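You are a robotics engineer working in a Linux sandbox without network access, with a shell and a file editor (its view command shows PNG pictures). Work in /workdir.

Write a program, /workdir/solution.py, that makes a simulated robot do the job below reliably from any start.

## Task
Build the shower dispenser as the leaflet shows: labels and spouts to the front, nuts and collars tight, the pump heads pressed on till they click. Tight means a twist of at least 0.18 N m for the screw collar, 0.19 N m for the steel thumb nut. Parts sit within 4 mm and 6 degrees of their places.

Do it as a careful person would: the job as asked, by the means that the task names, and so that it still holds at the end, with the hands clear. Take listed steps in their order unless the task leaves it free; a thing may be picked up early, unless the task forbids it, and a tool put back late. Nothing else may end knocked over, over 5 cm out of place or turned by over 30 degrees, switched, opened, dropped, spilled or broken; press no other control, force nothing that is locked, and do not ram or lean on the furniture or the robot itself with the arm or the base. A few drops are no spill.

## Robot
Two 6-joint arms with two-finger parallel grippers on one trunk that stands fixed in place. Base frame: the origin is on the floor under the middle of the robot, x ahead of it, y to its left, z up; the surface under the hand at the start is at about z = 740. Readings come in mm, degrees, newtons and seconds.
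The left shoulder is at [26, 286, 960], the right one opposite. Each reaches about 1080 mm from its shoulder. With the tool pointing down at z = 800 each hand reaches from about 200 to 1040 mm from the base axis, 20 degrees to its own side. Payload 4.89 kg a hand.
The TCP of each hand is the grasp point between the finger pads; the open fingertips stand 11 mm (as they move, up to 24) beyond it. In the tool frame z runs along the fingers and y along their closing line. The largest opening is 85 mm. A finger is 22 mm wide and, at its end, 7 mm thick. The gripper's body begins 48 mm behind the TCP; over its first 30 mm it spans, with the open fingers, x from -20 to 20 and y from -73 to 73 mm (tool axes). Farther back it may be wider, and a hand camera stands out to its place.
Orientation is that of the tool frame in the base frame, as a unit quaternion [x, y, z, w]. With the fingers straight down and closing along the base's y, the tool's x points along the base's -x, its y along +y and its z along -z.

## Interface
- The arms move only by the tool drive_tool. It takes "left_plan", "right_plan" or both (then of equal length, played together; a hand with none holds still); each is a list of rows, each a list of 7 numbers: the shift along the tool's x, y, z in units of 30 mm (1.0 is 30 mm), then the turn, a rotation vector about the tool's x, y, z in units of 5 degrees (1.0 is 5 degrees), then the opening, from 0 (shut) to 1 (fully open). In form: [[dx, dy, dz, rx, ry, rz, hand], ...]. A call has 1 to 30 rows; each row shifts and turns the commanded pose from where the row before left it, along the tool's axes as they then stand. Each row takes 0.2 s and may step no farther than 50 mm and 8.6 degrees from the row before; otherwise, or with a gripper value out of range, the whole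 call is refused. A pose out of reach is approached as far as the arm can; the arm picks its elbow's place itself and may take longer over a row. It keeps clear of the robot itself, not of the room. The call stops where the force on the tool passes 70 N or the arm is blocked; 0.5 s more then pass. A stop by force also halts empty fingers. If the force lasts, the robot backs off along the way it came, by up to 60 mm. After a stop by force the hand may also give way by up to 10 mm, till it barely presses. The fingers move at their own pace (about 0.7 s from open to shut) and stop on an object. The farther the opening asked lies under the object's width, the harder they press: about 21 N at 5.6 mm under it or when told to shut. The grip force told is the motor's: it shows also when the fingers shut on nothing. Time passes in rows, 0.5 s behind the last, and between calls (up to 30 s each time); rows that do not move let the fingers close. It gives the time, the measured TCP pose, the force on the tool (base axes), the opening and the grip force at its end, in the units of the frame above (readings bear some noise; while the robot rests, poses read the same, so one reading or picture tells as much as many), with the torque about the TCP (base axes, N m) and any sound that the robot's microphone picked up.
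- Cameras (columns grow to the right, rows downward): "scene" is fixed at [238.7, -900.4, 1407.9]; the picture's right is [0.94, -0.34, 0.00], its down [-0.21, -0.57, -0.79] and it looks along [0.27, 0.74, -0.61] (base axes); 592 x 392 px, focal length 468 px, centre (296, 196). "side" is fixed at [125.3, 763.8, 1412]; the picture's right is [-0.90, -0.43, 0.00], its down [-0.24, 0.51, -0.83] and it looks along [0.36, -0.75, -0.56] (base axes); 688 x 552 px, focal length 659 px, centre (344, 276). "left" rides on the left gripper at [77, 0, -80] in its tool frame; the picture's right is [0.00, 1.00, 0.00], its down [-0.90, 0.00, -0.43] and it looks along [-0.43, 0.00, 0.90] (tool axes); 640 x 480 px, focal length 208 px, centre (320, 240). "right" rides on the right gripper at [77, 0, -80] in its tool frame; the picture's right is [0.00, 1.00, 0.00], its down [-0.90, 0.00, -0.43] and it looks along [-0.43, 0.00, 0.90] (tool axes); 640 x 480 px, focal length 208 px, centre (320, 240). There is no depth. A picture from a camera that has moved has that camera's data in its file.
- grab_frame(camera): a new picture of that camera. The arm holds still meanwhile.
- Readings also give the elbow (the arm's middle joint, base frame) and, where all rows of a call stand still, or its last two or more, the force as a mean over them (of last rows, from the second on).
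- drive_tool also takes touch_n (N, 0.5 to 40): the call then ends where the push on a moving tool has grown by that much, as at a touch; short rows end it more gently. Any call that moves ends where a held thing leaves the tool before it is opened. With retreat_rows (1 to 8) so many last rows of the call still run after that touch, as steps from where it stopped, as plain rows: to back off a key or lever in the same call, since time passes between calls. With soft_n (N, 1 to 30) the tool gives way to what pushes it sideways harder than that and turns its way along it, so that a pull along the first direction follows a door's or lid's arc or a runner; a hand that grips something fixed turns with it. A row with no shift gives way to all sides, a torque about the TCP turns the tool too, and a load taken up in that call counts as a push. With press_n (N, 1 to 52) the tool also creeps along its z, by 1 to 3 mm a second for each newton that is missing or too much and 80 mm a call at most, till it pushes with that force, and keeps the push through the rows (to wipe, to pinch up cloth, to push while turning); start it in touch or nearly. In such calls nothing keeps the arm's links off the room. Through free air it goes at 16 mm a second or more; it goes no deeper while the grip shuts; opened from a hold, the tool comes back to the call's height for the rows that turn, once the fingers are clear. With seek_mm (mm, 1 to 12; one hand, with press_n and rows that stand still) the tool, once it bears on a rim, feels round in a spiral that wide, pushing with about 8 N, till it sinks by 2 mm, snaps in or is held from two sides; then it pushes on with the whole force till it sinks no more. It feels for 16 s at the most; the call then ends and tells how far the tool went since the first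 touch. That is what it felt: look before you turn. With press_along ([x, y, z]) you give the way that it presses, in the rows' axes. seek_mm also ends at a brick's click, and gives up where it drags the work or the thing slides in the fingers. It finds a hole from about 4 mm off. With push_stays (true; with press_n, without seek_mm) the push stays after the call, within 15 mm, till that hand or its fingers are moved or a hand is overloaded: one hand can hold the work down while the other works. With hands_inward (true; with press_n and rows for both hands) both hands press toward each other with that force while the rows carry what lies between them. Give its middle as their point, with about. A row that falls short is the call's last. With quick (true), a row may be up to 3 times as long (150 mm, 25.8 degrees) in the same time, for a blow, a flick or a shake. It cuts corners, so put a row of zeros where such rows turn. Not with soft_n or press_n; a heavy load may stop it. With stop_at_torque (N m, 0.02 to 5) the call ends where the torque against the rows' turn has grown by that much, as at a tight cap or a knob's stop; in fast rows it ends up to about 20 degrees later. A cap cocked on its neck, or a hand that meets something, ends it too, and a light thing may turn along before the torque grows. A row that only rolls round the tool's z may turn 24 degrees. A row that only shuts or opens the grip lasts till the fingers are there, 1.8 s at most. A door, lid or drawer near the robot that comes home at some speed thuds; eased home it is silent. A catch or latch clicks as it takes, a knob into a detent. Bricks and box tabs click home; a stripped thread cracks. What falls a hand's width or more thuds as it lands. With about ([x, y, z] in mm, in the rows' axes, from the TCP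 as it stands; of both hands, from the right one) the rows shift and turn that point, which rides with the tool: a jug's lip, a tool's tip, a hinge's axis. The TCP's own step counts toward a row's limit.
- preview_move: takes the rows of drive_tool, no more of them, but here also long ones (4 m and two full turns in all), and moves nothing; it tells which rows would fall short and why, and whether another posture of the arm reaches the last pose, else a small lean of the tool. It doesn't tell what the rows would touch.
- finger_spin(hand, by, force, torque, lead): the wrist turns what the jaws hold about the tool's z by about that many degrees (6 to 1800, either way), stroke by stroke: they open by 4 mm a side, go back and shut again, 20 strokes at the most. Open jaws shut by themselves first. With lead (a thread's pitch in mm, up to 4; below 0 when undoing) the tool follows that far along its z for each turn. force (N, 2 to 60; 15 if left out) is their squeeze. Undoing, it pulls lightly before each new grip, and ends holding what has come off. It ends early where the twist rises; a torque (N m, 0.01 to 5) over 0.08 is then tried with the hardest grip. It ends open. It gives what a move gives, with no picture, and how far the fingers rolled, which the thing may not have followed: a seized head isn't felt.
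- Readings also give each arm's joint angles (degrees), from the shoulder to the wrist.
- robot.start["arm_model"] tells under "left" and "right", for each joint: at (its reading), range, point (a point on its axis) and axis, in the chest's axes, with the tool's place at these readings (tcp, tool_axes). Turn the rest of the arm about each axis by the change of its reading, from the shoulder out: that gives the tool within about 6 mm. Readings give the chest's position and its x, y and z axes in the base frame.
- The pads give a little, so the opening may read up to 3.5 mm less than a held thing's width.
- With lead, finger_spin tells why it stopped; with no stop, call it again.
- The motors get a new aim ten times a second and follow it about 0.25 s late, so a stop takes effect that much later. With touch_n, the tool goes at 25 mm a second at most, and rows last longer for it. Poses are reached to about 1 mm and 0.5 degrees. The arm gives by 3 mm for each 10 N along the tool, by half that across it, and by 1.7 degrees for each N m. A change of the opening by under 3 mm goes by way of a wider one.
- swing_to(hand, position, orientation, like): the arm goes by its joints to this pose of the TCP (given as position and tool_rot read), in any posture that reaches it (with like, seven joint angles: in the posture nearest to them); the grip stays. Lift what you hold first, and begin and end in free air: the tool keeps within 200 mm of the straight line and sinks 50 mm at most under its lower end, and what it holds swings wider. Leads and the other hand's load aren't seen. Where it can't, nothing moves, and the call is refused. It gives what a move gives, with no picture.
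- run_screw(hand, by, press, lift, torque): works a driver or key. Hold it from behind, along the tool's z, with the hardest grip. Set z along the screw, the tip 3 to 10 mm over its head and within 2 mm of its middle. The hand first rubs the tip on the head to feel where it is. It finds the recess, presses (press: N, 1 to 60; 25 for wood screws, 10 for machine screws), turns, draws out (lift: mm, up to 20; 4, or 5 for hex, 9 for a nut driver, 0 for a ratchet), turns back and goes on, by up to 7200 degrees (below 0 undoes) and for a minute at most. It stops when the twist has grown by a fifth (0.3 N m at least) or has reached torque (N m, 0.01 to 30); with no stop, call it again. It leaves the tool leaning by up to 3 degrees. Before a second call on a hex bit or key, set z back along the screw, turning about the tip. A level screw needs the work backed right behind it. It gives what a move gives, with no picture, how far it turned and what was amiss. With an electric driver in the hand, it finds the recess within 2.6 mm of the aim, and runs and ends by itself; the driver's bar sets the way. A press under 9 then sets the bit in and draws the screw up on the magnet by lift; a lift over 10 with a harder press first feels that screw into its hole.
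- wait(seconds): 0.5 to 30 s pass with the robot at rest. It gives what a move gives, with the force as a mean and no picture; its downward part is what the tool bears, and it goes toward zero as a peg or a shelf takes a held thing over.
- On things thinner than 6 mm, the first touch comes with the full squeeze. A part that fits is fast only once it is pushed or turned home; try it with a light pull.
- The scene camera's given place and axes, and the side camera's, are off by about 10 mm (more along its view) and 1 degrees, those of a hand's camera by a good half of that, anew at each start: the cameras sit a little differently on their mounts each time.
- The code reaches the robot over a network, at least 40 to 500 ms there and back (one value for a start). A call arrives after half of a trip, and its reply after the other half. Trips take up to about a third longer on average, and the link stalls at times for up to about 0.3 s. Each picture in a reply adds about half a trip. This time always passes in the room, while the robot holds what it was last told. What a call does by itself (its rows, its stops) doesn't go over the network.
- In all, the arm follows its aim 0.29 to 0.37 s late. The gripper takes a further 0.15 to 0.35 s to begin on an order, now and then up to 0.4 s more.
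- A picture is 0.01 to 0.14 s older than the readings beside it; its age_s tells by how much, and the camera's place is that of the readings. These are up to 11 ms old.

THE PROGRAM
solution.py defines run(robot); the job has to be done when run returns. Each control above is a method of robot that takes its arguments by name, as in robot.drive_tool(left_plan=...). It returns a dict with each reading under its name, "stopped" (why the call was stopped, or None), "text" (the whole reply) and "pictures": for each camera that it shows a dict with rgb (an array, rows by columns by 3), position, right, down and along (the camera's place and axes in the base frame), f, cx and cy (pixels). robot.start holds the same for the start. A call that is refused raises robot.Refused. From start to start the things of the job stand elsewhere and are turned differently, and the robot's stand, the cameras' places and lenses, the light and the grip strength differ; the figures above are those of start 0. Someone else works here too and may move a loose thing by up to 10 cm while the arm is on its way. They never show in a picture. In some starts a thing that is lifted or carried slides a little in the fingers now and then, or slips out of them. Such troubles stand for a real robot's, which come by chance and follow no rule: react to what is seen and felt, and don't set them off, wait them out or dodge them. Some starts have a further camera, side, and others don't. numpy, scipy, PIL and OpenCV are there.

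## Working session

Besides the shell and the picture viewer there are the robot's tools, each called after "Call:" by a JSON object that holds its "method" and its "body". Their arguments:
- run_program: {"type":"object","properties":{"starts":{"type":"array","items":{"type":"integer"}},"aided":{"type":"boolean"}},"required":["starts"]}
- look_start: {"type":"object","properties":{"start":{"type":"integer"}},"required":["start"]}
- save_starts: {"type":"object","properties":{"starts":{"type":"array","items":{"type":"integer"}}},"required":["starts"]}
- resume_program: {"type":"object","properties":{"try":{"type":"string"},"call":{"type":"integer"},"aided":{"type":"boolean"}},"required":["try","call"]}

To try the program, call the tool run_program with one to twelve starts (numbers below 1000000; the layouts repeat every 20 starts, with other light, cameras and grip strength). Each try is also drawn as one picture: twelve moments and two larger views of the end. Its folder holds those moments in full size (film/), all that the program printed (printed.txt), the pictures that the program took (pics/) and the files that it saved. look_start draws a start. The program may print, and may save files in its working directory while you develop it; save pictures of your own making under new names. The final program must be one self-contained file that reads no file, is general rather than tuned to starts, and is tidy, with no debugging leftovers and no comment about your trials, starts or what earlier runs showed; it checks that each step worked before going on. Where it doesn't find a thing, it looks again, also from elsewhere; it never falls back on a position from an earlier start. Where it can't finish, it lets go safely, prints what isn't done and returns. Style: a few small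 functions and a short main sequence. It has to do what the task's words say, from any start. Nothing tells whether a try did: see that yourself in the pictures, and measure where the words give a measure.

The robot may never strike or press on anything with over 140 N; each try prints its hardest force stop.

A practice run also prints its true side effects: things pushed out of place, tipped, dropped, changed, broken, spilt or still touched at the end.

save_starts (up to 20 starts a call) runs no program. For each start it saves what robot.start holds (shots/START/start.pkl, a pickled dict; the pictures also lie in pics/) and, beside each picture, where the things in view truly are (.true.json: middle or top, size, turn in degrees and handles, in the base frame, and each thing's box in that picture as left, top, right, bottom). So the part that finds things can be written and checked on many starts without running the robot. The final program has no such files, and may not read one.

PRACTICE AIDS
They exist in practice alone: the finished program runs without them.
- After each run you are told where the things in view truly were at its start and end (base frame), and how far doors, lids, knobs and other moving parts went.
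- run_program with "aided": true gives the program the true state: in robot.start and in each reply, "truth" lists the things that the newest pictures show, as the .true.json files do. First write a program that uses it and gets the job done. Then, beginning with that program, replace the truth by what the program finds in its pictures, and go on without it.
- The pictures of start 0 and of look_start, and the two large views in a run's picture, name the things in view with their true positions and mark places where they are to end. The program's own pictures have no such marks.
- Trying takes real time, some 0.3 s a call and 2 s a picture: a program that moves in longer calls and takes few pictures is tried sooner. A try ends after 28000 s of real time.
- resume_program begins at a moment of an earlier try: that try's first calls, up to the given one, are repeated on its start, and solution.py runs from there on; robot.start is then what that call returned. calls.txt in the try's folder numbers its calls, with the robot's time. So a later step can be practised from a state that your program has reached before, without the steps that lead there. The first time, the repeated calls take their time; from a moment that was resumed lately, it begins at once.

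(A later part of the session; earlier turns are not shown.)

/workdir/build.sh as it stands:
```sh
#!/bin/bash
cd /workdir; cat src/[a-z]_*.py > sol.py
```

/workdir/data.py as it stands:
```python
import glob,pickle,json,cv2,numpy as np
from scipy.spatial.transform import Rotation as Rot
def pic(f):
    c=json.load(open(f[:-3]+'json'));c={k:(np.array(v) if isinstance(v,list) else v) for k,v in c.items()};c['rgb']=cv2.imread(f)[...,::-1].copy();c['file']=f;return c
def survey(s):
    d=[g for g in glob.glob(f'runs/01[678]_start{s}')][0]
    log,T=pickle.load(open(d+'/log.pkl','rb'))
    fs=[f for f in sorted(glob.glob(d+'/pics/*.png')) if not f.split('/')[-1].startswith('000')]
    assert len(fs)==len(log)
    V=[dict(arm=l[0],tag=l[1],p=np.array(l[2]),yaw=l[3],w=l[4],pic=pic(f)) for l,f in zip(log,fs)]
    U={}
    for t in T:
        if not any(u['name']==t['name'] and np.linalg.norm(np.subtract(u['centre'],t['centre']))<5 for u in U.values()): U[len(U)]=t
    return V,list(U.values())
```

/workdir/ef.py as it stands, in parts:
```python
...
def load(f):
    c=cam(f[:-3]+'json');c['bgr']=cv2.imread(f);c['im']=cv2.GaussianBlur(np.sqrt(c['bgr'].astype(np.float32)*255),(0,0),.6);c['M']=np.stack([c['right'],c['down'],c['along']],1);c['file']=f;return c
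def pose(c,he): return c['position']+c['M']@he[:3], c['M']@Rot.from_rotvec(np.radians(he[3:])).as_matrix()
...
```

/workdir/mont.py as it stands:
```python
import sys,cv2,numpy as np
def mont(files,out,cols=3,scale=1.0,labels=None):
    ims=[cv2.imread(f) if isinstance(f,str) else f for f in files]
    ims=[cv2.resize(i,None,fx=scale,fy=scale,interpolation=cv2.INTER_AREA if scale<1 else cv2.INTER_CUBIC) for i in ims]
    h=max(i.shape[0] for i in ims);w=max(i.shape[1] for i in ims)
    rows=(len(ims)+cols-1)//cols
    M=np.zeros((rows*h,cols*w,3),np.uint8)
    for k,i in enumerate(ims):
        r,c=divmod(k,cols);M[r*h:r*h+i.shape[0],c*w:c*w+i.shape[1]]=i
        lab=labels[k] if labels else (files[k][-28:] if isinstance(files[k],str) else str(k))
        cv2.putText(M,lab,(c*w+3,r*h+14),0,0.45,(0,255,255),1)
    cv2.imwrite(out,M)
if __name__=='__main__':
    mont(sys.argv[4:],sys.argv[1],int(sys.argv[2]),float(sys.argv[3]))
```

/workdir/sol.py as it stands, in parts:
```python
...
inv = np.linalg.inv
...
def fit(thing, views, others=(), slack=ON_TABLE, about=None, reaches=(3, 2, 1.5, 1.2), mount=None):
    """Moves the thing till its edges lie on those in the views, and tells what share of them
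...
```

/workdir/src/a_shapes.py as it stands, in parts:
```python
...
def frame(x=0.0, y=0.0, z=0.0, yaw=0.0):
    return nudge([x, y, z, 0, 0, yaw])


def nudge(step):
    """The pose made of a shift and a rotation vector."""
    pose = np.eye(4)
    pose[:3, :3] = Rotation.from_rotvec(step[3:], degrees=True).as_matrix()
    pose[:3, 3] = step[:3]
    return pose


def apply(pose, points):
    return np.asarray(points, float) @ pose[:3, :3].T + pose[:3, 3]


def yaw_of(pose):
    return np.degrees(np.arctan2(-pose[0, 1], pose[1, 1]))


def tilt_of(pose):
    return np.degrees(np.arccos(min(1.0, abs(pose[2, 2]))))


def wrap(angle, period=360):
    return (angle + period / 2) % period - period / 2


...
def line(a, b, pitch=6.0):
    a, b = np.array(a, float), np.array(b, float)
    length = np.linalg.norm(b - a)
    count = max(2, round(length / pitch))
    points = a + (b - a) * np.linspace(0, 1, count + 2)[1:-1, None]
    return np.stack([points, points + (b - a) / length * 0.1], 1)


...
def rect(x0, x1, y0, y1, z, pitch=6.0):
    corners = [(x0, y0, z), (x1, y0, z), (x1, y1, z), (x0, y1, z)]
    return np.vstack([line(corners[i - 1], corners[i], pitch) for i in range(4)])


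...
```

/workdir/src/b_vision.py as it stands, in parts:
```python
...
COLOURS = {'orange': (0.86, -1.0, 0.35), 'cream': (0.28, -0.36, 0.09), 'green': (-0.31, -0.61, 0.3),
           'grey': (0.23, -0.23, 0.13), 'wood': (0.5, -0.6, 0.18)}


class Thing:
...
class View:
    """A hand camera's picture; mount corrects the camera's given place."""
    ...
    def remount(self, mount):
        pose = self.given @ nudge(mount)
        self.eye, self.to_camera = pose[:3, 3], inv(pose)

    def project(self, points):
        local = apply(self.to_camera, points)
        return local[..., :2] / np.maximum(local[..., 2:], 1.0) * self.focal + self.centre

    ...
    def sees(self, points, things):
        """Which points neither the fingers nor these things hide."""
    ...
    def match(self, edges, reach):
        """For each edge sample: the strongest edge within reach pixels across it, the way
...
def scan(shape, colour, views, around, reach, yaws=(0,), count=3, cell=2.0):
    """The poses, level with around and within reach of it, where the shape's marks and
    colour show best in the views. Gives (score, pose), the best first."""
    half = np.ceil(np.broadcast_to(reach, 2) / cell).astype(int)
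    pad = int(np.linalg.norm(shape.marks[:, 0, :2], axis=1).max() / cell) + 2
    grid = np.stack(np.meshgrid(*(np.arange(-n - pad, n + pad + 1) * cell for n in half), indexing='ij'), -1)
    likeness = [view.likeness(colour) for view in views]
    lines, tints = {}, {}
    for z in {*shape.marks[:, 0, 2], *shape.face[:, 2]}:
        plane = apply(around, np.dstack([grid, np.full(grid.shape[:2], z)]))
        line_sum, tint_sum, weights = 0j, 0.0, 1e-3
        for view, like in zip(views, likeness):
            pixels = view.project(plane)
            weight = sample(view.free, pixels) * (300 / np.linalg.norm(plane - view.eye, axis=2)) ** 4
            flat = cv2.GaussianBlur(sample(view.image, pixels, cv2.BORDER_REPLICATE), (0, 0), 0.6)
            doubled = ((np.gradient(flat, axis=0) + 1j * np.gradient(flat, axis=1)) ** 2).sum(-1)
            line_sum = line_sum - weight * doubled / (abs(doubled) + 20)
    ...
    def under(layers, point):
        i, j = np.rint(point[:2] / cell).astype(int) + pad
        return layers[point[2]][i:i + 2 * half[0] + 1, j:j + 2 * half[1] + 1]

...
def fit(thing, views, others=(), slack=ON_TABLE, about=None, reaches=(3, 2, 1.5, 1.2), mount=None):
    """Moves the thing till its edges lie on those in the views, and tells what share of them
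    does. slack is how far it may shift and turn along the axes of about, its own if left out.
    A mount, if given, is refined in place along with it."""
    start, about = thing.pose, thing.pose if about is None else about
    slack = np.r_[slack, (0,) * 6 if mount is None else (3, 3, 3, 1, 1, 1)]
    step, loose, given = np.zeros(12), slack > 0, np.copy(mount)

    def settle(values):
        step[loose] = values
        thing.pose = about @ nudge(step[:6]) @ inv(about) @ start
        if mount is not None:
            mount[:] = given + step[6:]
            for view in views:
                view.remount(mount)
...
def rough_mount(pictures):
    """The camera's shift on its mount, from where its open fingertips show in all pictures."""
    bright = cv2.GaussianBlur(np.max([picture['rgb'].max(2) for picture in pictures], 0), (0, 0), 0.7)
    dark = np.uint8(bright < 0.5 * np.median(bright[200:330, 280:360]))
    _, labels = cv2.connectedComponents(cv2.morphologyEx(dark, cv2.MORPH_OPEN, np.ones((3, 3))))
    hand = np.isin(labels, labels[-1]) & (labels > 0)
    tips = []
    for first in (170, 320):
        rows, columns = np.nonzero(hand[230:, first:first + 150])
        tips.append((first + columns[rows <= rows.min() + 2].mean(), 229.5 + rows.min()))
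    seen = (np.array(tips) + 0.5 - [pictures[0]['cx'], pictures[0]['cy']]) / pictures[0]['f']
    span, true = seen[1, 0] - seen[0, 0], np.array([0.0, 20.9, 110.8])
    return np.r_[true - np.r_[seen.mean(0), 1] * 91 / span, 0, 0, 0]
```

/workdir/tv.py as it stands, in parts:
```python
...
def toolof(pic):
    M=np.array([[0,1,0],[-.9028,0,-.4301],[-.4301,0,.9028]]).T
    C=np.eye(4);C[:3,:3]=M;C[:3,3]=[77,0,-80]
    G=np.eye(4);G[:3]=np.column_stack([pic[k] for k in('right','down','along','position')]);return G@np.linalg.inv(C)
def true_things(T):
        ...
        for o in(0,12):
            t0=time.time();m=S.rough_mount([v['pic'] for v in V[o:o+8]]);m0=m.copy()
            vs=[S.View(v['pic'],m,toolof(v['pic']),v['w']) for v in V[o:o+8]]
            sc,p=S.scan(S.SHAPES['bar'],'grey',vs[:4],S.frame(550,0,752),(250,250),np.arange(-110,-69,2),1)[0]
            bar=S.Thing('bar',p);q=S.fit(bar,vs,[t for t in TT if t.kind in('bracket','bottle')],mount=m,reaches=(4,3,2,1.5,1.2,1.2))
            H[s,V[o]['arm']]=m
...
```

```bash
cd /workdir; python3 - <<'EOF'
p='src/b_vision.py';s=open(p).read()
s=s.replace("for z in {*shape.marks[:, 0, 2], *shape.face[:, 2]}:","for z in {*shape.marks[:, 0, 2].round(1), *shape.face[:, 2]}:")
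s=s.replace("return layers[point[2]][","return layers[point[2].round(1)][")
open(p,'w').write(s)
EOF
./build.sh; python3 tv.py
```

```text
1 r 0.47 q 0.87 [ 1.28  1.4   1.8  -0.23 -0.63 -0.01] [0.49 1.47] -0.0 2.9s
1 l 0.57 q 0.86 [ 1.62  2.1  -0.07  0.29 -0.14  0.01] [-0.37  0.86] -0.08 2.6s
2 r 0.46 q 0.76 [-2.73  1.21 -0.05 -0.34  0.88  0.5 ] [-1.27 -1.21] -0.32 2.7s
2 l 0.43 q 0.77 [-0.39  1.23  0.9  -0.34  0.09  0.22] [-0.59 -0.48] -0.36 2.8s
3 r 0.54 q 0.89 [-0.42  1.49  1.82  0.02  0.04 -0.35] [-0.99  1.63] 0.05 2.4s
3 l 0.55 q 0.79 [ 0.39  1.81  1.25 -0.25 -0.05 -0.04] [-0.44  0.44] 0.02 2.6s
4 r 0.47 q 0.86 [ 0.58  2.95  1.45  0.43 -0.37 -0.5 ] [-1.28  0.59] 0.04 2.6s
4 l 0.46 q 0.90 [-0.34  1.83  2.08  0.01  0.2  -0.22] [-0.58  0.28] 0.05 2.5s
5 r 0.51 q 0.80 [-0.5   1.67  1.25 -0.08  0.2   0.08] [-0.19 -1.71] -0.0 2.8s
5 l 0.49 q 0.73 [-0.41  2.22  0.44  0.14  0.49  0.65] [-0.13 -0.6 ] -0.0 2.9s
6 r 0.58 q 0.80 [-0.03  2.95  1.21  0.16  0.01  0.34] [0.59 0.61] 0.02 2.3s
6 l 0.48 q 0.79 [-0.93  4.72  0.5   0.96  0.32  0.37] [-0.01 -0.12] -0.02 2.4s
7 r 0.52 q 0.88 [ 0.09  0.96  1.42 -0.32 -0.1  -0.04] [0.87 0.79] -0.04 2.6s
7 l 0.50 q 0.87 [ 1.94  2.86  1.27  0.33 -0.67  0.24] [-0.22  0.38] -0.02 2.4s
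8 r 0.38 q 0.89 [ 0.71  1.78  2.1   0.   -0.43 -0.12] [ 0.51 -2.04] 0.37 2.4s
8 l 0.41 q 0.83 [-1.6   1.81 -0.88 -0.03  0.16 -0.47] [-0.1  -1.08] 0.4 2.2s
9 r 0.55 q 0.71 [-0.34  2.45  1.04 -0.    0.05 -0.05] [-0.56  0.93] -0.04 2.2s
9 l 0.55 q 0.83 [ 0.9   2.68  1.03  0.15 -0.43 -0.21] [-0.3   0.32] -0.05 2.1s
10 r 0.37 q 0.58 [ 3.11 -0.25  0.78 -0.16 -0.37  0.59] [-2.96  4.58] -0.02 2.4s
10 l 0.46 q 0.87 [ 0.4   2.64  2.05  0.33 -0.2   0.48] [-0.02 -0.42] -0.11 2.5s
11 r 0.53 q 0.84 [ 0.55  1.68  1.51  0.1  -0.43 -0.32] [0.52 1.16] 0.05 2.3s
11 l 0.58 q 0.87 [ 0.43  1.97  2.06 -0.01 -0.12 -0.03] [-0.16  0.56] -0.17 2.3s
12 r 0.58 q 0.85 [ 0.22  1.99  1.78 -0.15  0.1   0.47] [ 0.52 -1.34] -0.0 2.5s
12 l 0.53 q 0.85 [ 0.4   1.11  1.61 -0.4  -0.04 -0.12] [ 0.24 -0.13] -0.06 2.2s
13 r 0.36 q 0.83 [-1.63  2.25  1.55 -0.    0.49 -0.71] [ 1.22 -0.03] -0.02 2.3s
13 l 0.47 q 0.79 [-0.15  1.21  1.63 -0.4  -0.12  0.11] [0.14 0.22] 0.01 2.2s
14 r 0.43 q 0.85 [-1.37  2.46  2.04  0.    0.45  0.16] [-1.19  0.54] 0.07 2.1s
14 l 0.51 q 0.58 [-3.62 -2.12  0.08 -0.51  0.22  0.1 ] [-3.79 -3.42] 0.07 2.3s
15 r 0.46 q 0.83 [-0.87  2.58  0.69 -0.03  0.4   0.33] [0.48 0.82] 0.03 2.4s
15 l 0.40 q 0.86 [ 0.77  2.24  2.02 -0.16 -0.34  0.34] [-0.28  0.24] 0.03 2.3s
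16 r 0.57 q 0.81 [-0.93  2.73  1.22  0.19  0.24 -0.14] [ 0.47 -2.2 ] 0.02 2.3s
16 l 0.54 q 0.82 [-0.55  3.29  1.32  0.49  0.18  0.42] [ 0.43 -1.02] 0.02 2.2s
17 r 0.42 q 0.81 [ 0.45  2.23  1.18 -0.03 -0.18 -0.52] [-1.41 -0.09] 0.01 2.3s
17 l 0.50 q 0.83 [-0.41  1.11  1.33 -0.29  0.24  0.28] [-0.2  -0.53] -0.06 2.0s
18 r 0.33 q 0.78 [ 0.38  1.61  1.23 -0.19 -0.24 -0.75] [-1.18  0.33] 0.03 1.8s
18 l 0.47 q 0.88 [-0.    2.91  1.76  0.41 -0.27 -0.38] [-0.38 -0.38] 0.05 2.2s
19 r 0.55 q 0.74 [ 0.3   3.76  1.21  0.57 -0.09  0.14] [ 0.52 -1.77] 0.05 2.2s
19 l 0.53 q 0.84 [-0.31  2.52  1.45 -0.01 -0.   -0.56] [ 0.47 -0.68] -0.01 2.0s
20 r 0.51 q 0.87 [-0.48  3.66  1.31  0.88  0.3  -0.05] [-0.71 -0.26] 0.05 1.9s
20 l 0.45 q 0.83 [ 0.05  3.43  0.84 -0.22 -0.06  0.28] [ 0.2  -0.07] -0.06 1.9s
```

```bash
cd /workdir; cat > tv2.py <<'EOF'
from tv import *
import sys
H=pickle.load(open('H1.pkl','rb'))
for s,o in((8,0),(8,12),(16,0),(3,0),(20,0)):
    V,T=survey(s);TT=true_things(T);bar0=[t for t in TT if t.kind=='bar'][0];m=H[s,V[o]['arm']].copy()
    vs=[S.View(v['pic'],m,toolof(v['pic']),v['w']) for v in V[o:o+8]];oth=[t for t in TT if t.kind in('bracket','bottle')]
    bar=S.Thing('bar',bar0.pose)
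    for i in range(3): q=S.fit(bar,vs,oth,mount=m,reaches=(3,2,1.5,1.2,1.2));print(s,o,q,m.round(2),(bar.pose[:2,3]-bar0.pose[:2,3]).round(2))
    for v,w in zip(vs,V[o:]):
        b=S.Thing('bar',bar.pose);q=S.fit(b,[v],oth)
        print('   ',w['tag'],round(w['yaw']),f'q {q:.2f}',(b.pose[:2,3]-bar.pose[:2,3]).round(2),round(S.yaw_of(b.pose)-S.yaw_of(bar.pose),2),'age',w['pic']['age_s'],'moved since',(toolof(w['pic'])[:3,3]-w['p']).round(2))
EOF
python3 tv2.py
```

```text
8 0 0.8875358166189111 [-3.66  2.28 -5.3   0.01 -0.43 -0.12] [ 0.5  -2.04]
8 0 0.8875358166189111 [-3.65  2.3  -5.29  0.01 -0.43 -0.12] [ 0.51 -2.05]
8 0 0.8861031518624641 [-3.66  2.27 -5.29  0.01 -0.43 -0.12] [ 0.5  -2.04]
    survey 0 q 0.94 [-0.02 -0.04] 0.08 age 0.028 moved since [ 1.1  -1.31 -0.2 ]
    survey 0 q 0.88 [-0.01  0.04] -0.04 age 0.047 moved since [ 0.7  -1.17  0.01]
    survey 0 q 0.00 [0. 0.] 0.0 age 0.04 moved since [ 0.82 -1.02 -0.37]
    survey 0 q 0.92 [-0.09 -0.03] -0.02 age 0.028 moved since [ 0.63 -1.19  0.21]
    bar 0 q 0.79 [0.11 0.02] 0.01 age 0.017 moved since [ 1.16 -1.18 -0.21]
    bar -90 q 0.94 [-0.04  0.21] -0.0 age 0.022 moved since [ 1.29 -1.48 -0.02]
    bar 90 q 0.91 [ 0.08 -0.03] -0.02 age 0.023 moved since [ 0.87 -1.11 -0.28]
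    bar 170 q 0.83 [-0.13 -0.26] -0.01 age 0.048 moved since [ 0.64 -1.51  0.05]
8 12 0.8231665524331734 [ 2.57 -4.31  5.57 -0.02  0.16 -0.47] [-0.11 -1.09]
8 12 0.8231665524331734 [ 2.56 -4.31  5.56 -0.02  0.16 -0.47] [-0.1  -1.09]
8 12 0.8272789581905414 [ 2.58 -4.33  5.58 -0.03  0.16 -0.47] [-0.1  -1.08]
    survey 0 q 0.86 [0.21 0.03] 0.01 age 0.018 moved since [ 0.22 -0.35 -0.07]
    survey 0 q 0.89 [-0.25 -0.01] -0.04 age 0.027 moved since [ 0.43 -0.56  0.24]
    survey 0 q 0.00 [0. 0.] 0.0 age 0.018 moved since [ 0.22 -0.54 -0.29]
    survey 0 q 0.80 [0.1  0.03] 0.08 age 0.037 moved since [ 0.23 -0.22 -0.57]
    bar 0 q 0.74 [-0.14 -0.12] -0.02 age 0.029 moved since [ 0.33 -0.49 -0.55]
    bar -90 q 0.86 [0.08 0.11] 0.05 age 0.027 moved since [ 0.21 -0.45  0.04]
    bar 90 q 0.88 [0.15 0.04] -0.08 age 0.028 moved since [ 0.29 -0.1  -0.29]
    bar -170 q 0.81 [-0.16 -0.45] -0.06 age 0.04 moved since [ 0.12 -0.61 -0.11]
16 0 0.8136261261261262 [ 4.97  7.42 14.12  0.19  0.25 -0.13] [ 0.47 -2.19]
16 0 0.8136261261261262 [ 4.98  7.42 14.11  0.19  0.24 -0.14] [ 0.47 -2.19]
16 0 0.8125 [ 4.97  7.42 14.11  0.19  0.25 -0.14] [ 0.48 -2.2 ]
    survey 0 q 0.75 [ 0.08 -0.2 ] -0.14 age 0.044 moved since [ 0.31 -1.57 -0.19]
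    survey 0 q 0.83 [-0.05  0.08] 0.01 age 0.031 moved since [ 0.04 -2.27  0.04]
    survey 0 q 0.84 [-0.06 -0.05] 0.07 age 0.032 moved since [ 0.27 -1.78 -0.32]
    survey 0 q 0.74 [-0.1   0.01] 0.08 age 0.021 moved since [ 0.2  -1.57 -0.22]
    bar 0 q 0.79 [-0.   -0.05] -0.0 age 0.024 moved since [ 0.32 -1.76 -0.17]
    bar -90 q 0.90 [0.03 0.13] 0.04 age 0.038 moved since [ 0.62 -1.66  0.25]
    bar 90 q 0.87 [0.14 0.05] -0.06 age 0.019 moved since [ 0.35 -2.25 -0.26]
    bar 170 q 0.80 [-0.13 -0.34] -0.05 age 0.041 moved since [ 0.68 -1.96 -0.57]
3 0 0.8920741989881956 [ 1.07  1.83 14.14  0.02  0.04 -0.35] [-0.99  1.63]
3 0 0.8926363125351321 [ 1.07  1.83 14.14  0.02  0.04 -0.35] [-0.99  1.63]
3 0 0.893760539629005 [ 1.07  1.83 14.13  0.02  0.04 -0.35] [-0.99  1.63]
    survey 0 q 0.93 [0.09 0.07] -0.09 age 0.015 moved since [-0.5   1.63 -0.1 ]
    survey 0 q 0.91 [-0.   -0.02] -0.02 age 0.021 moved since [-0.98  1.04  0.01]
    survey 0 q 0.93 [-0.04 -0.11] 0.09 age 0.015 moved since [-0.71  1.5  -0.3 ]
    survey 0 q 0.86 [-0.11 -0.02] 0.08 age 0.045 moved since [-0.34  1.61  0.05]
    bar 0 q 0.82 [0.04 0.06] -0.08 age 0.033 moved since [-0.48  1.47 -0.37]
    bar -90 q 0.95 [ 0.17 -0.04] 0.01 age 0.047 moved since [-0.39  1.21 -0.  ]
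    bar 90 q 0.91 [ 0.11 -0.2 ] -0.05 age 0.042 moved since [-0.99  1.62  0.02]
    bar 170 q 0.83 [-0.22  0.33] -0.0 age 0.046 moved since [-0.99  1.76  0.09]
20 0 0.8746648793565683 [-5.55  1.66  8.5   0.88  0.31 -0.05] [-0.72 -0.25]
20 0 0.8745808182427901 [-5.55  1.66  8.5   0.88  0.31 -0.05] [-0.71 -0.26]
20 0 0.8745808182427901 [-5.55  1.68  8.5   0.88  0.31 -0.05] [-0.72 -0.26]
    survey 0 q 0.86 [0.07 0.01] 0.06 age 0.049 moved since [-0.85 -0.42  0.04]
    survey 0 q 0.83 [-0.09  0.22] -0.06 age 0.041 moved since [-1.1  -0.33 -0.09]
    survey 0 q 0.00 [0. 0.] 0.0 age 0.027 moved since [-1.05 -0.85  0.14]
    survey 0 q 0.92 [0.14 0.04] 0.05 age 0.042 moved since [-0.88 -0.29  0.11]
    bar 0 q 0.80 [-0.04 -0.06] 0.02 age 0.025 moved since [-1.03 -0.47  0.07]
    bar -90 q 0.92 [-0.03  0.15] 0.0 age 0.046 moved since [-1.23 -0.45 -0.26]
    bar 90 q 0.91 [-0.03 -0.02] -0.06 age 0.027 moved since [-0.98 -0.13  0.07]
    bar 170 q 0.84 [0.02 0.01] -0.03 age 0.039 moved since [-1.19 -0.4   0.04]
```

```bash
cd /workdir; cat > tv3.py <<'EOF'
from tv import *
H=pickle.load(open('H1.pkl','rb'));A=[];R=[]
for s in range(1,21):
    V,T=survey(s);TT=true_things(T);bar0=[t for t in TT if t.kind=='bar'][0]
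    for o,e in((0,12),(12,27)):
        D=np.array([np.r_[toolof(v['pic'])[:3,3]-v['p'],S.wrap(S.yaw_of(toolof(v['pic']))-v['yaw']),S.tilt_of(toolof(v['pic']))] for v in V[o:e]]);P=np.array([v['p'] for v in V[o:e]])
        R.append(np.c_[D-D.mean(0),(P-P.mean(0))]);A.append(np.r_[D.mean(0),D.std(0)])
A=np.array(A);R=np.vstack(R);print('bias sd over starts',A[:,:5].std(0).round(2),'mean',A[:,:5].mean(0).round(2),'within',A[:,5:].mean(0).round(2))
print(A[:,:4].round(1)[:12])
EOF
python3 tv3.py
```

```text
bias sd over starts [0.66 0.8  0.13 0.04 0.06] mean [ 0.06 -0.01 -0.17 -0.02  0.38] within [0.21 0.21 0.23 0.05 0.27]
[[ 1.   1.1 -0.1 -0.1]
 [ 0.1  0.2 -0.4 -0.1]
 [-0.6 -1.1 -0.2 -0. ]
 [-0.1 -0.4 -0.3 -0. ]
 [-0.6  1.6 -0.1 -0. ]
 [-0.2  0.3 -0.3 -0. ]
 [-0.9  0.3 -0.  -0. ]
 [-0.3  0.  -0.2  0. ]
 [ 0.1 -1.7 -0.2 -0. ]
 [ 0.1 -0.5 -0.3 -0. ]
 [ 0.7  0.9 -0.  -0.1]
 [ 0.1  0.2 -0.2 -0.1]]
```

```bash
cd /workdir; sed -i 's/np.array(\[0.0, 20.9, 110.8\])/np.array([0.0, 23.1, 112.1])/' src/b_vision.py; ./build.sh
cat >> data.py <<'EOF'
M_=np.array([[0,1,0],[-.9028,0,-.4301],[-.4301,0,.9028]]).T
def toolof(pic):
    C=np.eye(4);C[:3,:3]=M_;C[:3,3]=[77,0,-80]
    G=np.eye(4);G[:3]=np.column_stack([pic[k] for k in('right','down','along','position')]);return G@np.linalg.inv(C)
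_survey=survey
def survey(s):
    V,T=_survey(s)
    for o,e in((0,12),(12,len(V))):
        b=np.mean([toolof(v['pic'])[:3,3]-v['p'] for v in V[o:e]],0)
        for v in V[o:e]: v['pic']['position']=v['pic']['position']-b
    return V,T
EOF
python3 tv.py | cut -c1-100
```

```text
1 r 0.46 q 0.87 [ 1.27 -0.86  0.64 -0.23 -0.63 -0.01] [-0.51  0.34] -0.0 2.4s
1 l 0.59 q 0.85 [ 1.62 -0.25 -1.05  0.29 -0.14  0.01] [-0.47  0.62] -0.08 2.5s
2 r 0.45 q 0.76 [-2.69 -1.04 -1.21 -0.34  0.87  0.49] [-0.68 -0.11] -0.32 2.2s
2 l 0.43 q 0.77 [-0.38 -1.08 -0.14 -0.34  0.09  0.22] [-0.45 -0.04] -0.37 2.0s
3 r 0.56 q 0.89 [-0.41 -0.73  0.58  0.02  0.04 -0.35] [-0.35  0.05] 0.05 2.2s
3 l 0.56 q 0.79 [ 0.38 -0.5   0.24 -0.25 -0.05 -0.04] [-0.23  0.09] 0.02 2.7s
4 r 0.46 q 0.86 [ 0.57  0.72  0.18  0.42 -0.37 -0.5 ] [-0.35  0.28] 0.04 1.9s
4 l 0.45 q 0.91 [-0.36 -0.39  0.95  0.02  0.2  -0.22] [-0.27  0.27] 0.05 1.8s
5 r 0.50 q 0.80 [-0.5  -0.56  0.09 -0.08  0.2   0.08] [-0.27 -0.04] -0.0 2.4s
5 l 0.49 q 0.73 [-0.42 -0.11 -0.56  0.15  0.49  0.65] [-0.25 -0.09] -0.0 2.8s
6 r 0.57 q 0.80 [-0.05  0.74 -0.02  0.17  0.01  0.34] [-0.12 -0.31] 0.02 2.3s
6 l 0.47 q 0.58 [-1.44  7.42  1.84  1.    0.33  0.35] [ 5.29 -0.69] -0.05 2.5s
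7 r 0.55 q 0.88 [ 0.08 -1.31  0.3  -0.32 -0.1  -0.04] [-0.52  0.17] -0.04 2.3s
7 l 0.50 q 0.87 [ 1.94  0.5   0.31  0.33 -0.67  0.24] [-0.56  0.03] -0.02 2.5s
8 r 0.39 q 0.89 [ 0.72 -0.4   0.86  0.01 -0.43 -0.12] [-0.44 -0.81] 0.37 2.2s
8 l 0.41 q 0.83 [-1.62 -0.45 -1.97 -0.02  0.16 -0.47] [-0.48 -0.72] 0.4 2.4s
9 r 0.56 q 0.71 [-0.35  0.21 -0.22 -0.    0.05 -0.05] [0.06 0.04] -0.04 2.6s
9 l 0.55 q 0.84 [ 0.9   0.39 -0.04  0.15 -0.43 -0.21] [-0.21  0.15] -0.05 2.3s
10 r 0.38 q 0.88 [ 0.01 -0.05  0.89 -0.27 -0.44  0.54] [-0.11 -0.44] 0.02 2.1s
10 l 0.45 q 0.87 [ 0.39  0.34  0.89  0.32 -0.2   0.48] [-0.12 -0.6 ] -0.11 2.1s
11 r 0.52 q 0.84 [ 0.55 -0.55  0.29  0.1  -0.43 -0.32] [-0.28  0.05] 0.05 2.1s
11 l 0.59 q 0.87 [ 0.43 -0.33  0.98 -0.01 -0.11 -0.03] [-0.34  0.14] -0.17 2.5s
12 r 0.57 q 0.86 [ 0.22 -0.23  0.52 -0.15  0.1   0.47] [0.01 0.19] -0.0 2.6s
12 l 0.54 q 0.85 [ 0.4  -1.18  0.52 -0.4  -0.04 -0.12] [-0.15  0.14] -0.06 2.5s
13 r 0.37 q 0.83 [-1.63  0.05  0.28 -0.    0.49 -0.71] [-0.23  0.12] -0.02 2.2s
13 l 0.47 q 0.79 [-0.18 -0.96  0.49 -0.38 -0.12  0.11] [-0.16  0.18] 0.02 2.3s
14 r 0.41 q 0.85 [-1.37  0.21  0.85  0.    0.45  0.16] [-0.3  -0.16] 0.07 2.2s
14 l 0.49 q 0.83 [-0.4  -1.19  0.6  -0.48  0.22  0.11] [-0.12 -0.15] 0.06 2.4s
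15 r 0.46 q 0.83 [-0.88  0.31 -0.53 -0.04  0.41  0.33] [-0.75  0.03] 0.03 2.4s
15 l 0.42 q 0.86 [ 0.77 -0.11  1.06 -0.16 -0.34  0.34] [-0.47 -0.03] 0.04 2.3s
16 r 0.57 q 0.81 [-0.93  0.44  0.14  0.19  0.24 -0.14] [ 0.23 -0.35] 0.02 2.3s
16 l 0.54 q 0.62 [-1.1   5.91  2.7   0.52  0.17  0.41] [ 5.4  -1.14] 0.03 2.6s
17 r 0.43 q 0.81 [ 0.44  0.02 -0.09 -0.03 -0.18 -0.52] [-0.07 -0.2 ] 0.02 2.4s
17 l 0.49 q 0.83 [-0.41 -1.15  0.25 -0.28  0.24  0.28] [ 0.1  -0.35] -0.06 2.4s
18 r 0.33 q 0.78 [ 0.4  -0.5  -0.06 -0.18 -0.24 -0.75] [-0.03 -0.21] 0.03 2.2s
18 l 0.45 q 0.88 [ 0.    0.61  0.64  0.41 -0.27 -0.38] [-0.09 -0.29] 0.05 2.2s
19 r 0.54 q 0.74 [ 0.29  1.58 -0.22  0.56 -0.08  0.14] [ 0.27 -0.15] 0.05 2.4s
19 l 0.52 q 0.83 [-0.3   0.25  0.35 -0.01 -0.01 -0.56] [ 0.16 -0.18] -0.0 2.1s
20 r 0.51 q 0.62 [-0.39  6.7   2.68  0.95  0.3  -0.02] [5.84 0.28] 0.04 2.5s
20 l 0.44 q 0.83 [ 0.06  0.96  0.07 -0.22 -0.07  0.28] [0.94 0.08] -0.06 2.4s
```

```bash
cd /workdir; sed -i 's/reaches=(4,3,2,1.5,1.2,1.2)/reaches=(10,8,6,4,3,2,1.5,1.2)/' tv.py; python3 tv.py | cut -c1-100 | awk '{q=$5; if (q<0.78) print}'; echo; sed 's/m0=m.copy()/m0=m.copy();m+=np.r_[np.random.randn(3),0,0,0];k=np.random.randn(3)*.6;m[3:]=k;m[0]-=np.radians(k[1])*112;m[1]+=np.radians(k[0])*112/; s/H1.pkl/Hx.pkl/' tv.py > tvx.py; python3 tvx.py | cut -c1-100 | awk '{q=$5; if (q<0.78) print}'
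```

```text
2 r 0.45 q 0.76 [-2.71 -0.96 -1.16 -0.32  0.88  0.5 ] [-0.68 -0.1 ] -0.32 2.7s
2 l 0.43 q 0.77 [-0.39 -1.05 -0.14 -0.33  0.09  0.22] [-0.47 -0.05] -0.36 2.6s
5 l 0.49 q 0.73 [-0.42 -0.07 -0.56  0.15  0.49  0.65] [-0.26 -0.1 ] 0.0 2.7s
9 r 0.56 q 0.71 [-0.31  0.4  -0.21  0.02  0.05 -0.06] [0.03 0.02] -0.04 2.2s
19 r 0.54 q 0.73 [ 0.27  1.64 -0.19  0.57 -0.08  0.14] [ 0.26 -0.16] 0.06 2.9s

2 r 0.37 q 0.77 [-2.7  -0.98 -1.16 -0.33  0.87  0.5 ] [-0.68 -0.11] -0.32 2.8s
2 l 0.36 q 0.77 [-0.39 -1.04 -0.15 -0.33  0.09  0.22] [-0.46 -0.05] -0.36 2.8s
5 l 0.35 q 0.74 [-0.44 -0.11 -0.58  0.14  0.49  0.65] [-0.25 -0.09] -0.0 3.4s
9 r 0.48 q 0.71 [-0.32  0.35 -0.23  0.01  0.05 -0.06] [0.04 0.03] -0.04 2.9s
16 r 0.42 q 0.59 [-2.4   4.67  2.22  0.19  0.25 -0.12] [ 4.97 -1.72] 0.04 3.3s
19 r 0.50 q 0.56 [-1.33  6.32  2.16  0.63 -0.06  0.13] [ 4.96 -1.63] 0.1 3.3s
```

```bash
cd /workdir; python3 - <<'EOF'
p='src/b_vision.py';s=open(p).read()
s=s.replace("""    does. slack is how far it may shift and turn along the axes of about, its own if left out.
    A mount, if given, is refined in place along with it.\"\"\"""","""    does. slack is how far it may shift and turn along the axes of about, its own if left out.
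    A mount, if given, is refined in place along with it, by six more figures of slack.\"\"\"""")
s=s.replace("""    slack = np.r_[slack, (0,) * 6 if mount is None else (3, 3, 3, 1, 1, 1)]
    step, loose, given = np.zeros(12), slack > 0, np.copy(mount)""","""    slack = np.array(slack, float)
    step, loose, given = 0 * slack, slack > 0, np.copy(mount)""")
s=s.replace("pose = self.given @ nudge(mount)","pose = self.given @ frame(*TIPS) @ nudge(mount) @ frame(*-TIPS)")
s=s.replace("""    span, true = seen[1, 0] - seen[0, 0], np.array([0.0, 23.1, 112.1])
    return np.r_[true - np.r_[seen.mean(0), 1] * 91 / span, 0, 0, 0]""","""    return np.r_[TIPS - np.r_[seen.mean(0), 1] * 91 / (seen[1, 0] - seen[0, 0]), 0, 0, 0]""")
s=s.replace("""           'grey': (0.23, -0.23, 0.13), 'wood': (0.5, -0.6, 0.18)}
""","""           'grey': (0.23, -0.23, 0.13), 'wood': (0.5, -0.6, 0.18)}
TIPS = np.array([0.0, 23.1, 112.1])  # the middle between the open fingertips, in a hand camera's axes
""")
open(p,'w').write(s)
s=open('tv.py').read()
s=s.replace("q=S.fit(bar,vs,[t for t in TT if t.kind in('bracket','bottle')],mount=m,reaches=(10,8,6,4,3,2,1.5,1.2))","S.fit(bar,vs,[],S.ON_TABLE+(0,0,0,1,1,1),mount=m,reaches=(8,6,4,3));q=S.fit(bar,vs,[],S.ON_TABLE+(1,1,1,1,1,1),mount=m)")
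open('tv.py','w').write(s)
EOF
./build.sh; python3 tv.py > v/cal.txt; awk '{q=$5; if (q<0.78) print}' v/cal.txt; python3 - <<'EOF'
import pickle,numpy as np
H=np.array(list(pickle.load(open('/workdir/H1.pkl','rb')).values()));print(H.mean(0).round(2),H.std(0).round(2))
import re
D=np.array([[float(x) for x in re.findall(r'\[(.*?)\]',l)[0].split()] for l in open('/workdir/v/cal.txt')]);print(D.mean(0).round(2),D.std(0).round(2))
EOF
sed 's/m0=m.copy()/m0=m.copy();m+=np.r_[np.random.randn(3)*.7,np.random.randn(3)*.6]/; s/H1.pkl/Hx.pkl/' tv.py > tvx.py; python3 tvx.py | cut -c1-100 | awk '{q=$5; if (q<0.72) print}'
```

```text
2 r 0.45 q 0.76 [-1.2  -0.32 -1.32 -0.33  0.87  0.5 ] [-0.67 -0.11] -0.32 2.8s
2 l 0.43 q 0.77 [-0.29 -0.39 -0.24 -0.33  0.09  0.22] [-0.46 -0.05] -0.36 2.4s
5 l 0.49 q 0.73 [ 0.26 -0.33 -0.49  0.16  0.49  0.65] [-0.26 -0.09] -0.0 2.3s
9 r 0.56 q 0.71 [-0.21  0.32 -0.22  0.01  0.05 -0.06] [0.04 0.03] -0.04 1.8s
19 r 0.54 q 0.73 [ 0.08  0.5   0.03  0.57 -0.09  0.13] [ 0.26 -0.16] 0.06 2.8s
[ 0.44  1.01  2.7   0.04 -0.01  0.01] [3.19 3.42 7.41 0.33 0.33 0.36]
[-0.1  -0.09  0.17  0.04 -0.01  0.01] [0.44 0.42 0.61 0.33 0.33 0.36]
6 r 0.57 q 0.60 [0.21 4.99 2.2  0.16 0.   0.34] [ 4.95 -0.02] 0.04 2.7s
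9 r 0.29 q 0.71 [-0.21  0.33 -0.21  0.01  0.05 -0.06] [0.03 0.03] -0.04 2.1s
13 r 0.37 q 0.57 [ 2.59  2.29  1.03 -0.2   0.5  -0.75] [2.88 2.98] 0.02 2.5s
17 r 0.45 q 0.56 [-0.56  4.91  2.53  0.09 -0.17 -0.48] [ 5.02 -1.  ] -0.04 2.2s
```

```bash
cd /workdir; cat >> tv.py <<'EOF'
def views(s):
    H=pickle.load(open('H1.pkl','rb'));V,T=survey(s)
    for v in V: v['view']=S.View(v['pic'],H[s,v['arm']],toolof(v['pic']),v['w'])
    return V,true_things(T)
EOF
python3 - <<'EOF'
from tv import *
V,TT=views(19)
L=S.frame(925,25,740,-96)
ims=[]
for i in(1,2,13,14,11,5):
    v=V[i];im=v['pic']['rgb'][...,::-1].copy();im=cv2.resize(im,None,fx=1,fy=1)
    im[v['view'].free<.5,2]=90
    P=[(-210,-150,0),(210,-150,0),(210,0,266),(-210,0,266),(-210,-150,0),(-210,150,0),(-210,0,266),(210,0,266),(210,150,0),(210,-150,0)]
    for a,b in zip(P,P[1:]):
        for q in v['view'].project(S.apply(L,S.line(a,b,12)[:,0])):
            if abs(q).max()<2000: cv2.circle(im,tuple(q.round().astype(int).tolist()),1,(0,0,255),-1)
    K=S.frame(649,-300,740,-90)
    for q in v['view'].project(S.apply(K,np.vstack([S.rect(-90,90,-20,20,101),S.rect(-90,90,-30,30,0)])[:,0])):
        if abs(q).max()<2000: cv2.circle(im,tuple(q.round().astype(int).tolist()),1,(0,255,0),-1)
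    ims.append(im)
mont(ims,'v/a.png',3)
EOF
```

```text
(no output)
```

View /workdir/v/a.png

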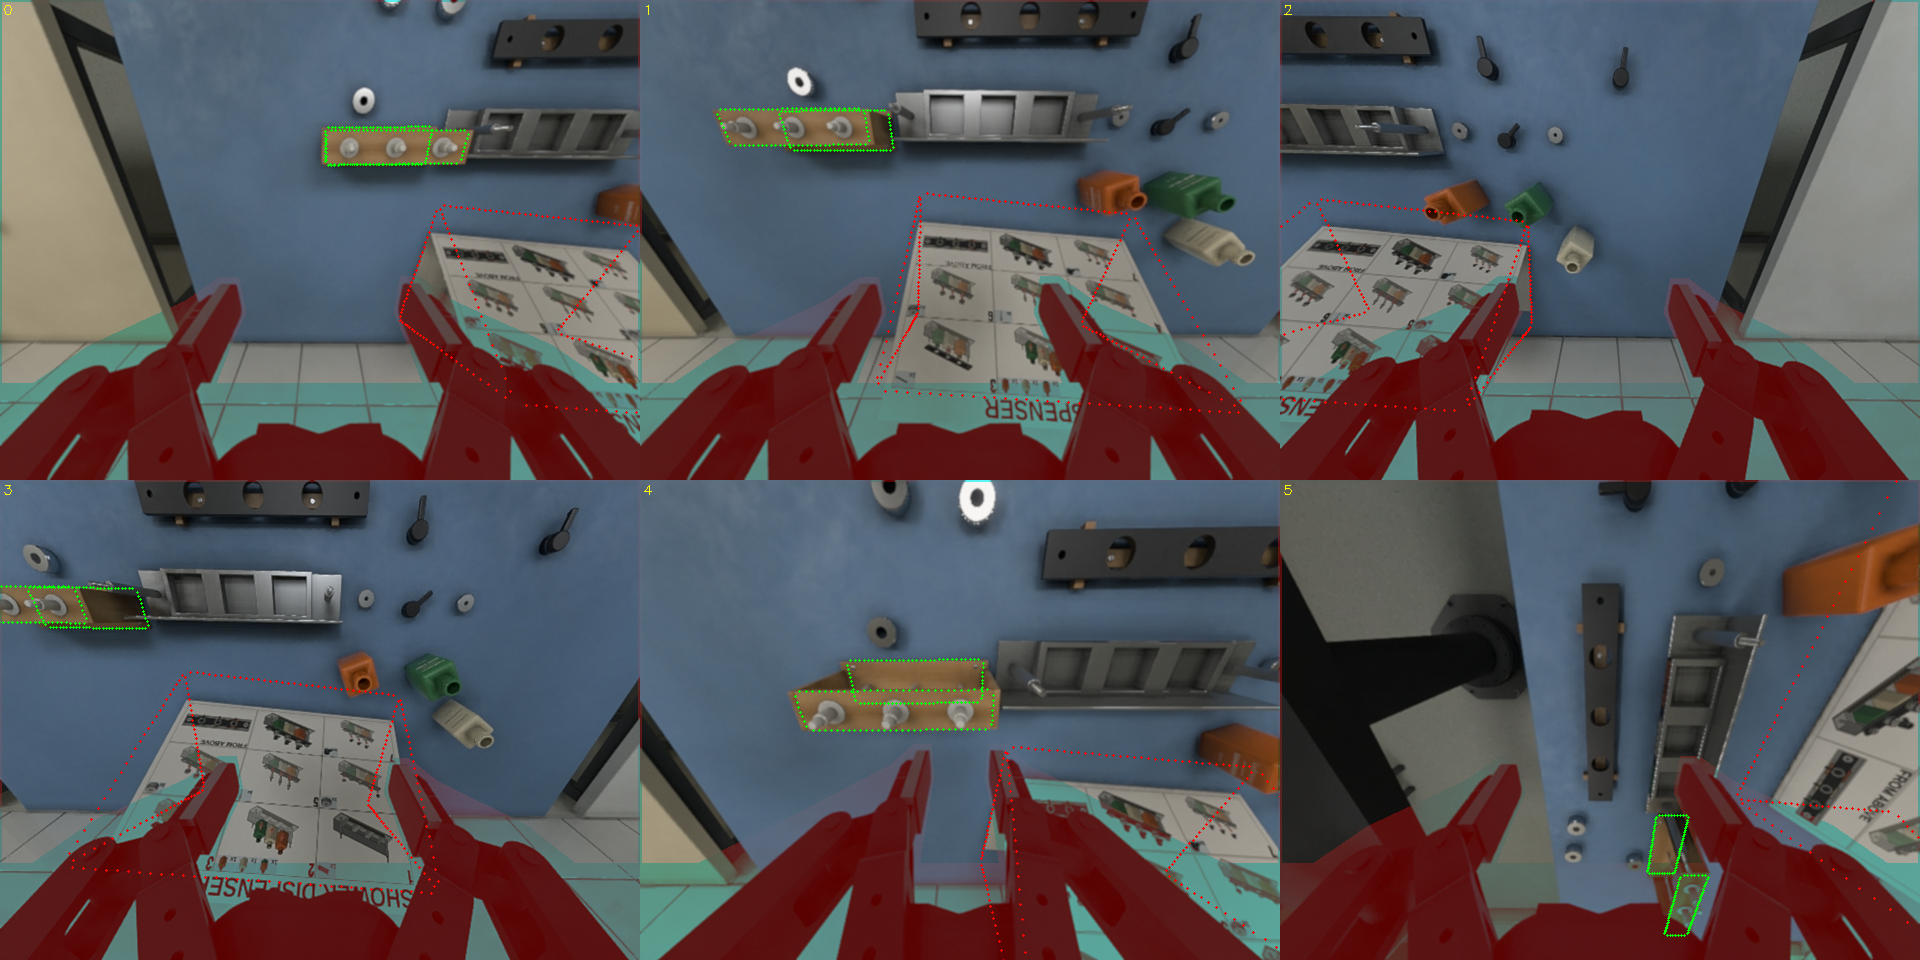

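```bash
cd /workdir; python3 - <<'EOF'
from tv import *
from scipy.optimize import least_squares
V,TT=views(19)
def mk(p):
    x,y,a,w,d,h=p;return S.apply(S.frame(x,y,740,a),np.vstack([S.line((-w,0,0),(w,0,0),12),S.line((-w,0,0),(-w,d,h),12),S.line((w,0,0),(w,d,h),12),S.line((-w,d,h),(w,d,h),12)]))
p=np.array([825,35,-96,200,195,266.])
vs=[v['view'] for v in V if v['tag']=='survey' or 'bottle' in v['tag']]
for reach in(12,9,6,4,3,2,2):
    O=[]
    for v in vs:
        E=mk(p);k=v.sees(E[:,0],[t for t in TT if t.kind=='bottle']);at,ac,f=v.match(E,reach);O.append((v,at,ac,k&f))
    n=len(mk(p))
    def mk2(q):
        x,y,a,w,d,h=q;x0,y0,a0,w0,d0,h0=p;E=S.apply(S.inv(S.frame(x0,y0,740,a0)),mk(p)[:,0])*[w/w0,d/d0,h/h0];return S.apply(S.frame(x,y,740,a),E)
    r=least_squares(lambda q:np.concatenate([((v.project(mk2(q))-at)*ac).sum(1)[k] for v,at,ac,k in O]),p,loss='cauchy',f_scale=reach/4);p=r.x;print(p.round(1),np.median(abs(r.fun)).round(2))
ims=[]
for i in(1,2,13,14,24,25):
    v=V[i];im=v['pic']['rgb'][...,::-1].copy()
    for q in v['view'].project(mk(p)[:,0]):
        if abs(q).max()<2000: cv2.circle(im,tuple(q.round().astype(int).tolist()),1,(0,0,255),-1)
    ims.append(im[120:])
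mont(ims,'v/a.png',3)
EOF
```

```text
[ 832.3   34.9  -95.5  212.5 -436.  -492.3] 0.58
[ 832.4   35.   -95.2  212.9 -433.6 -484.5] 1.44
[ 832.3   34.6  -95.3  212.7 -434.1 -488.3] 1.03
[ 832.1   34.2  -95.4  212.6 -434.8 -491.5] 0.76
[ 832.    33.3  -95.5  212.8 -435.9 -496.4] 0.61
[ 831.9   32.9  -95.5  212.6 -436.1 -497.9] 0.49
[ 831.9   32.8  -95.5  212.5 -436.4 -498.9] 0.48
```

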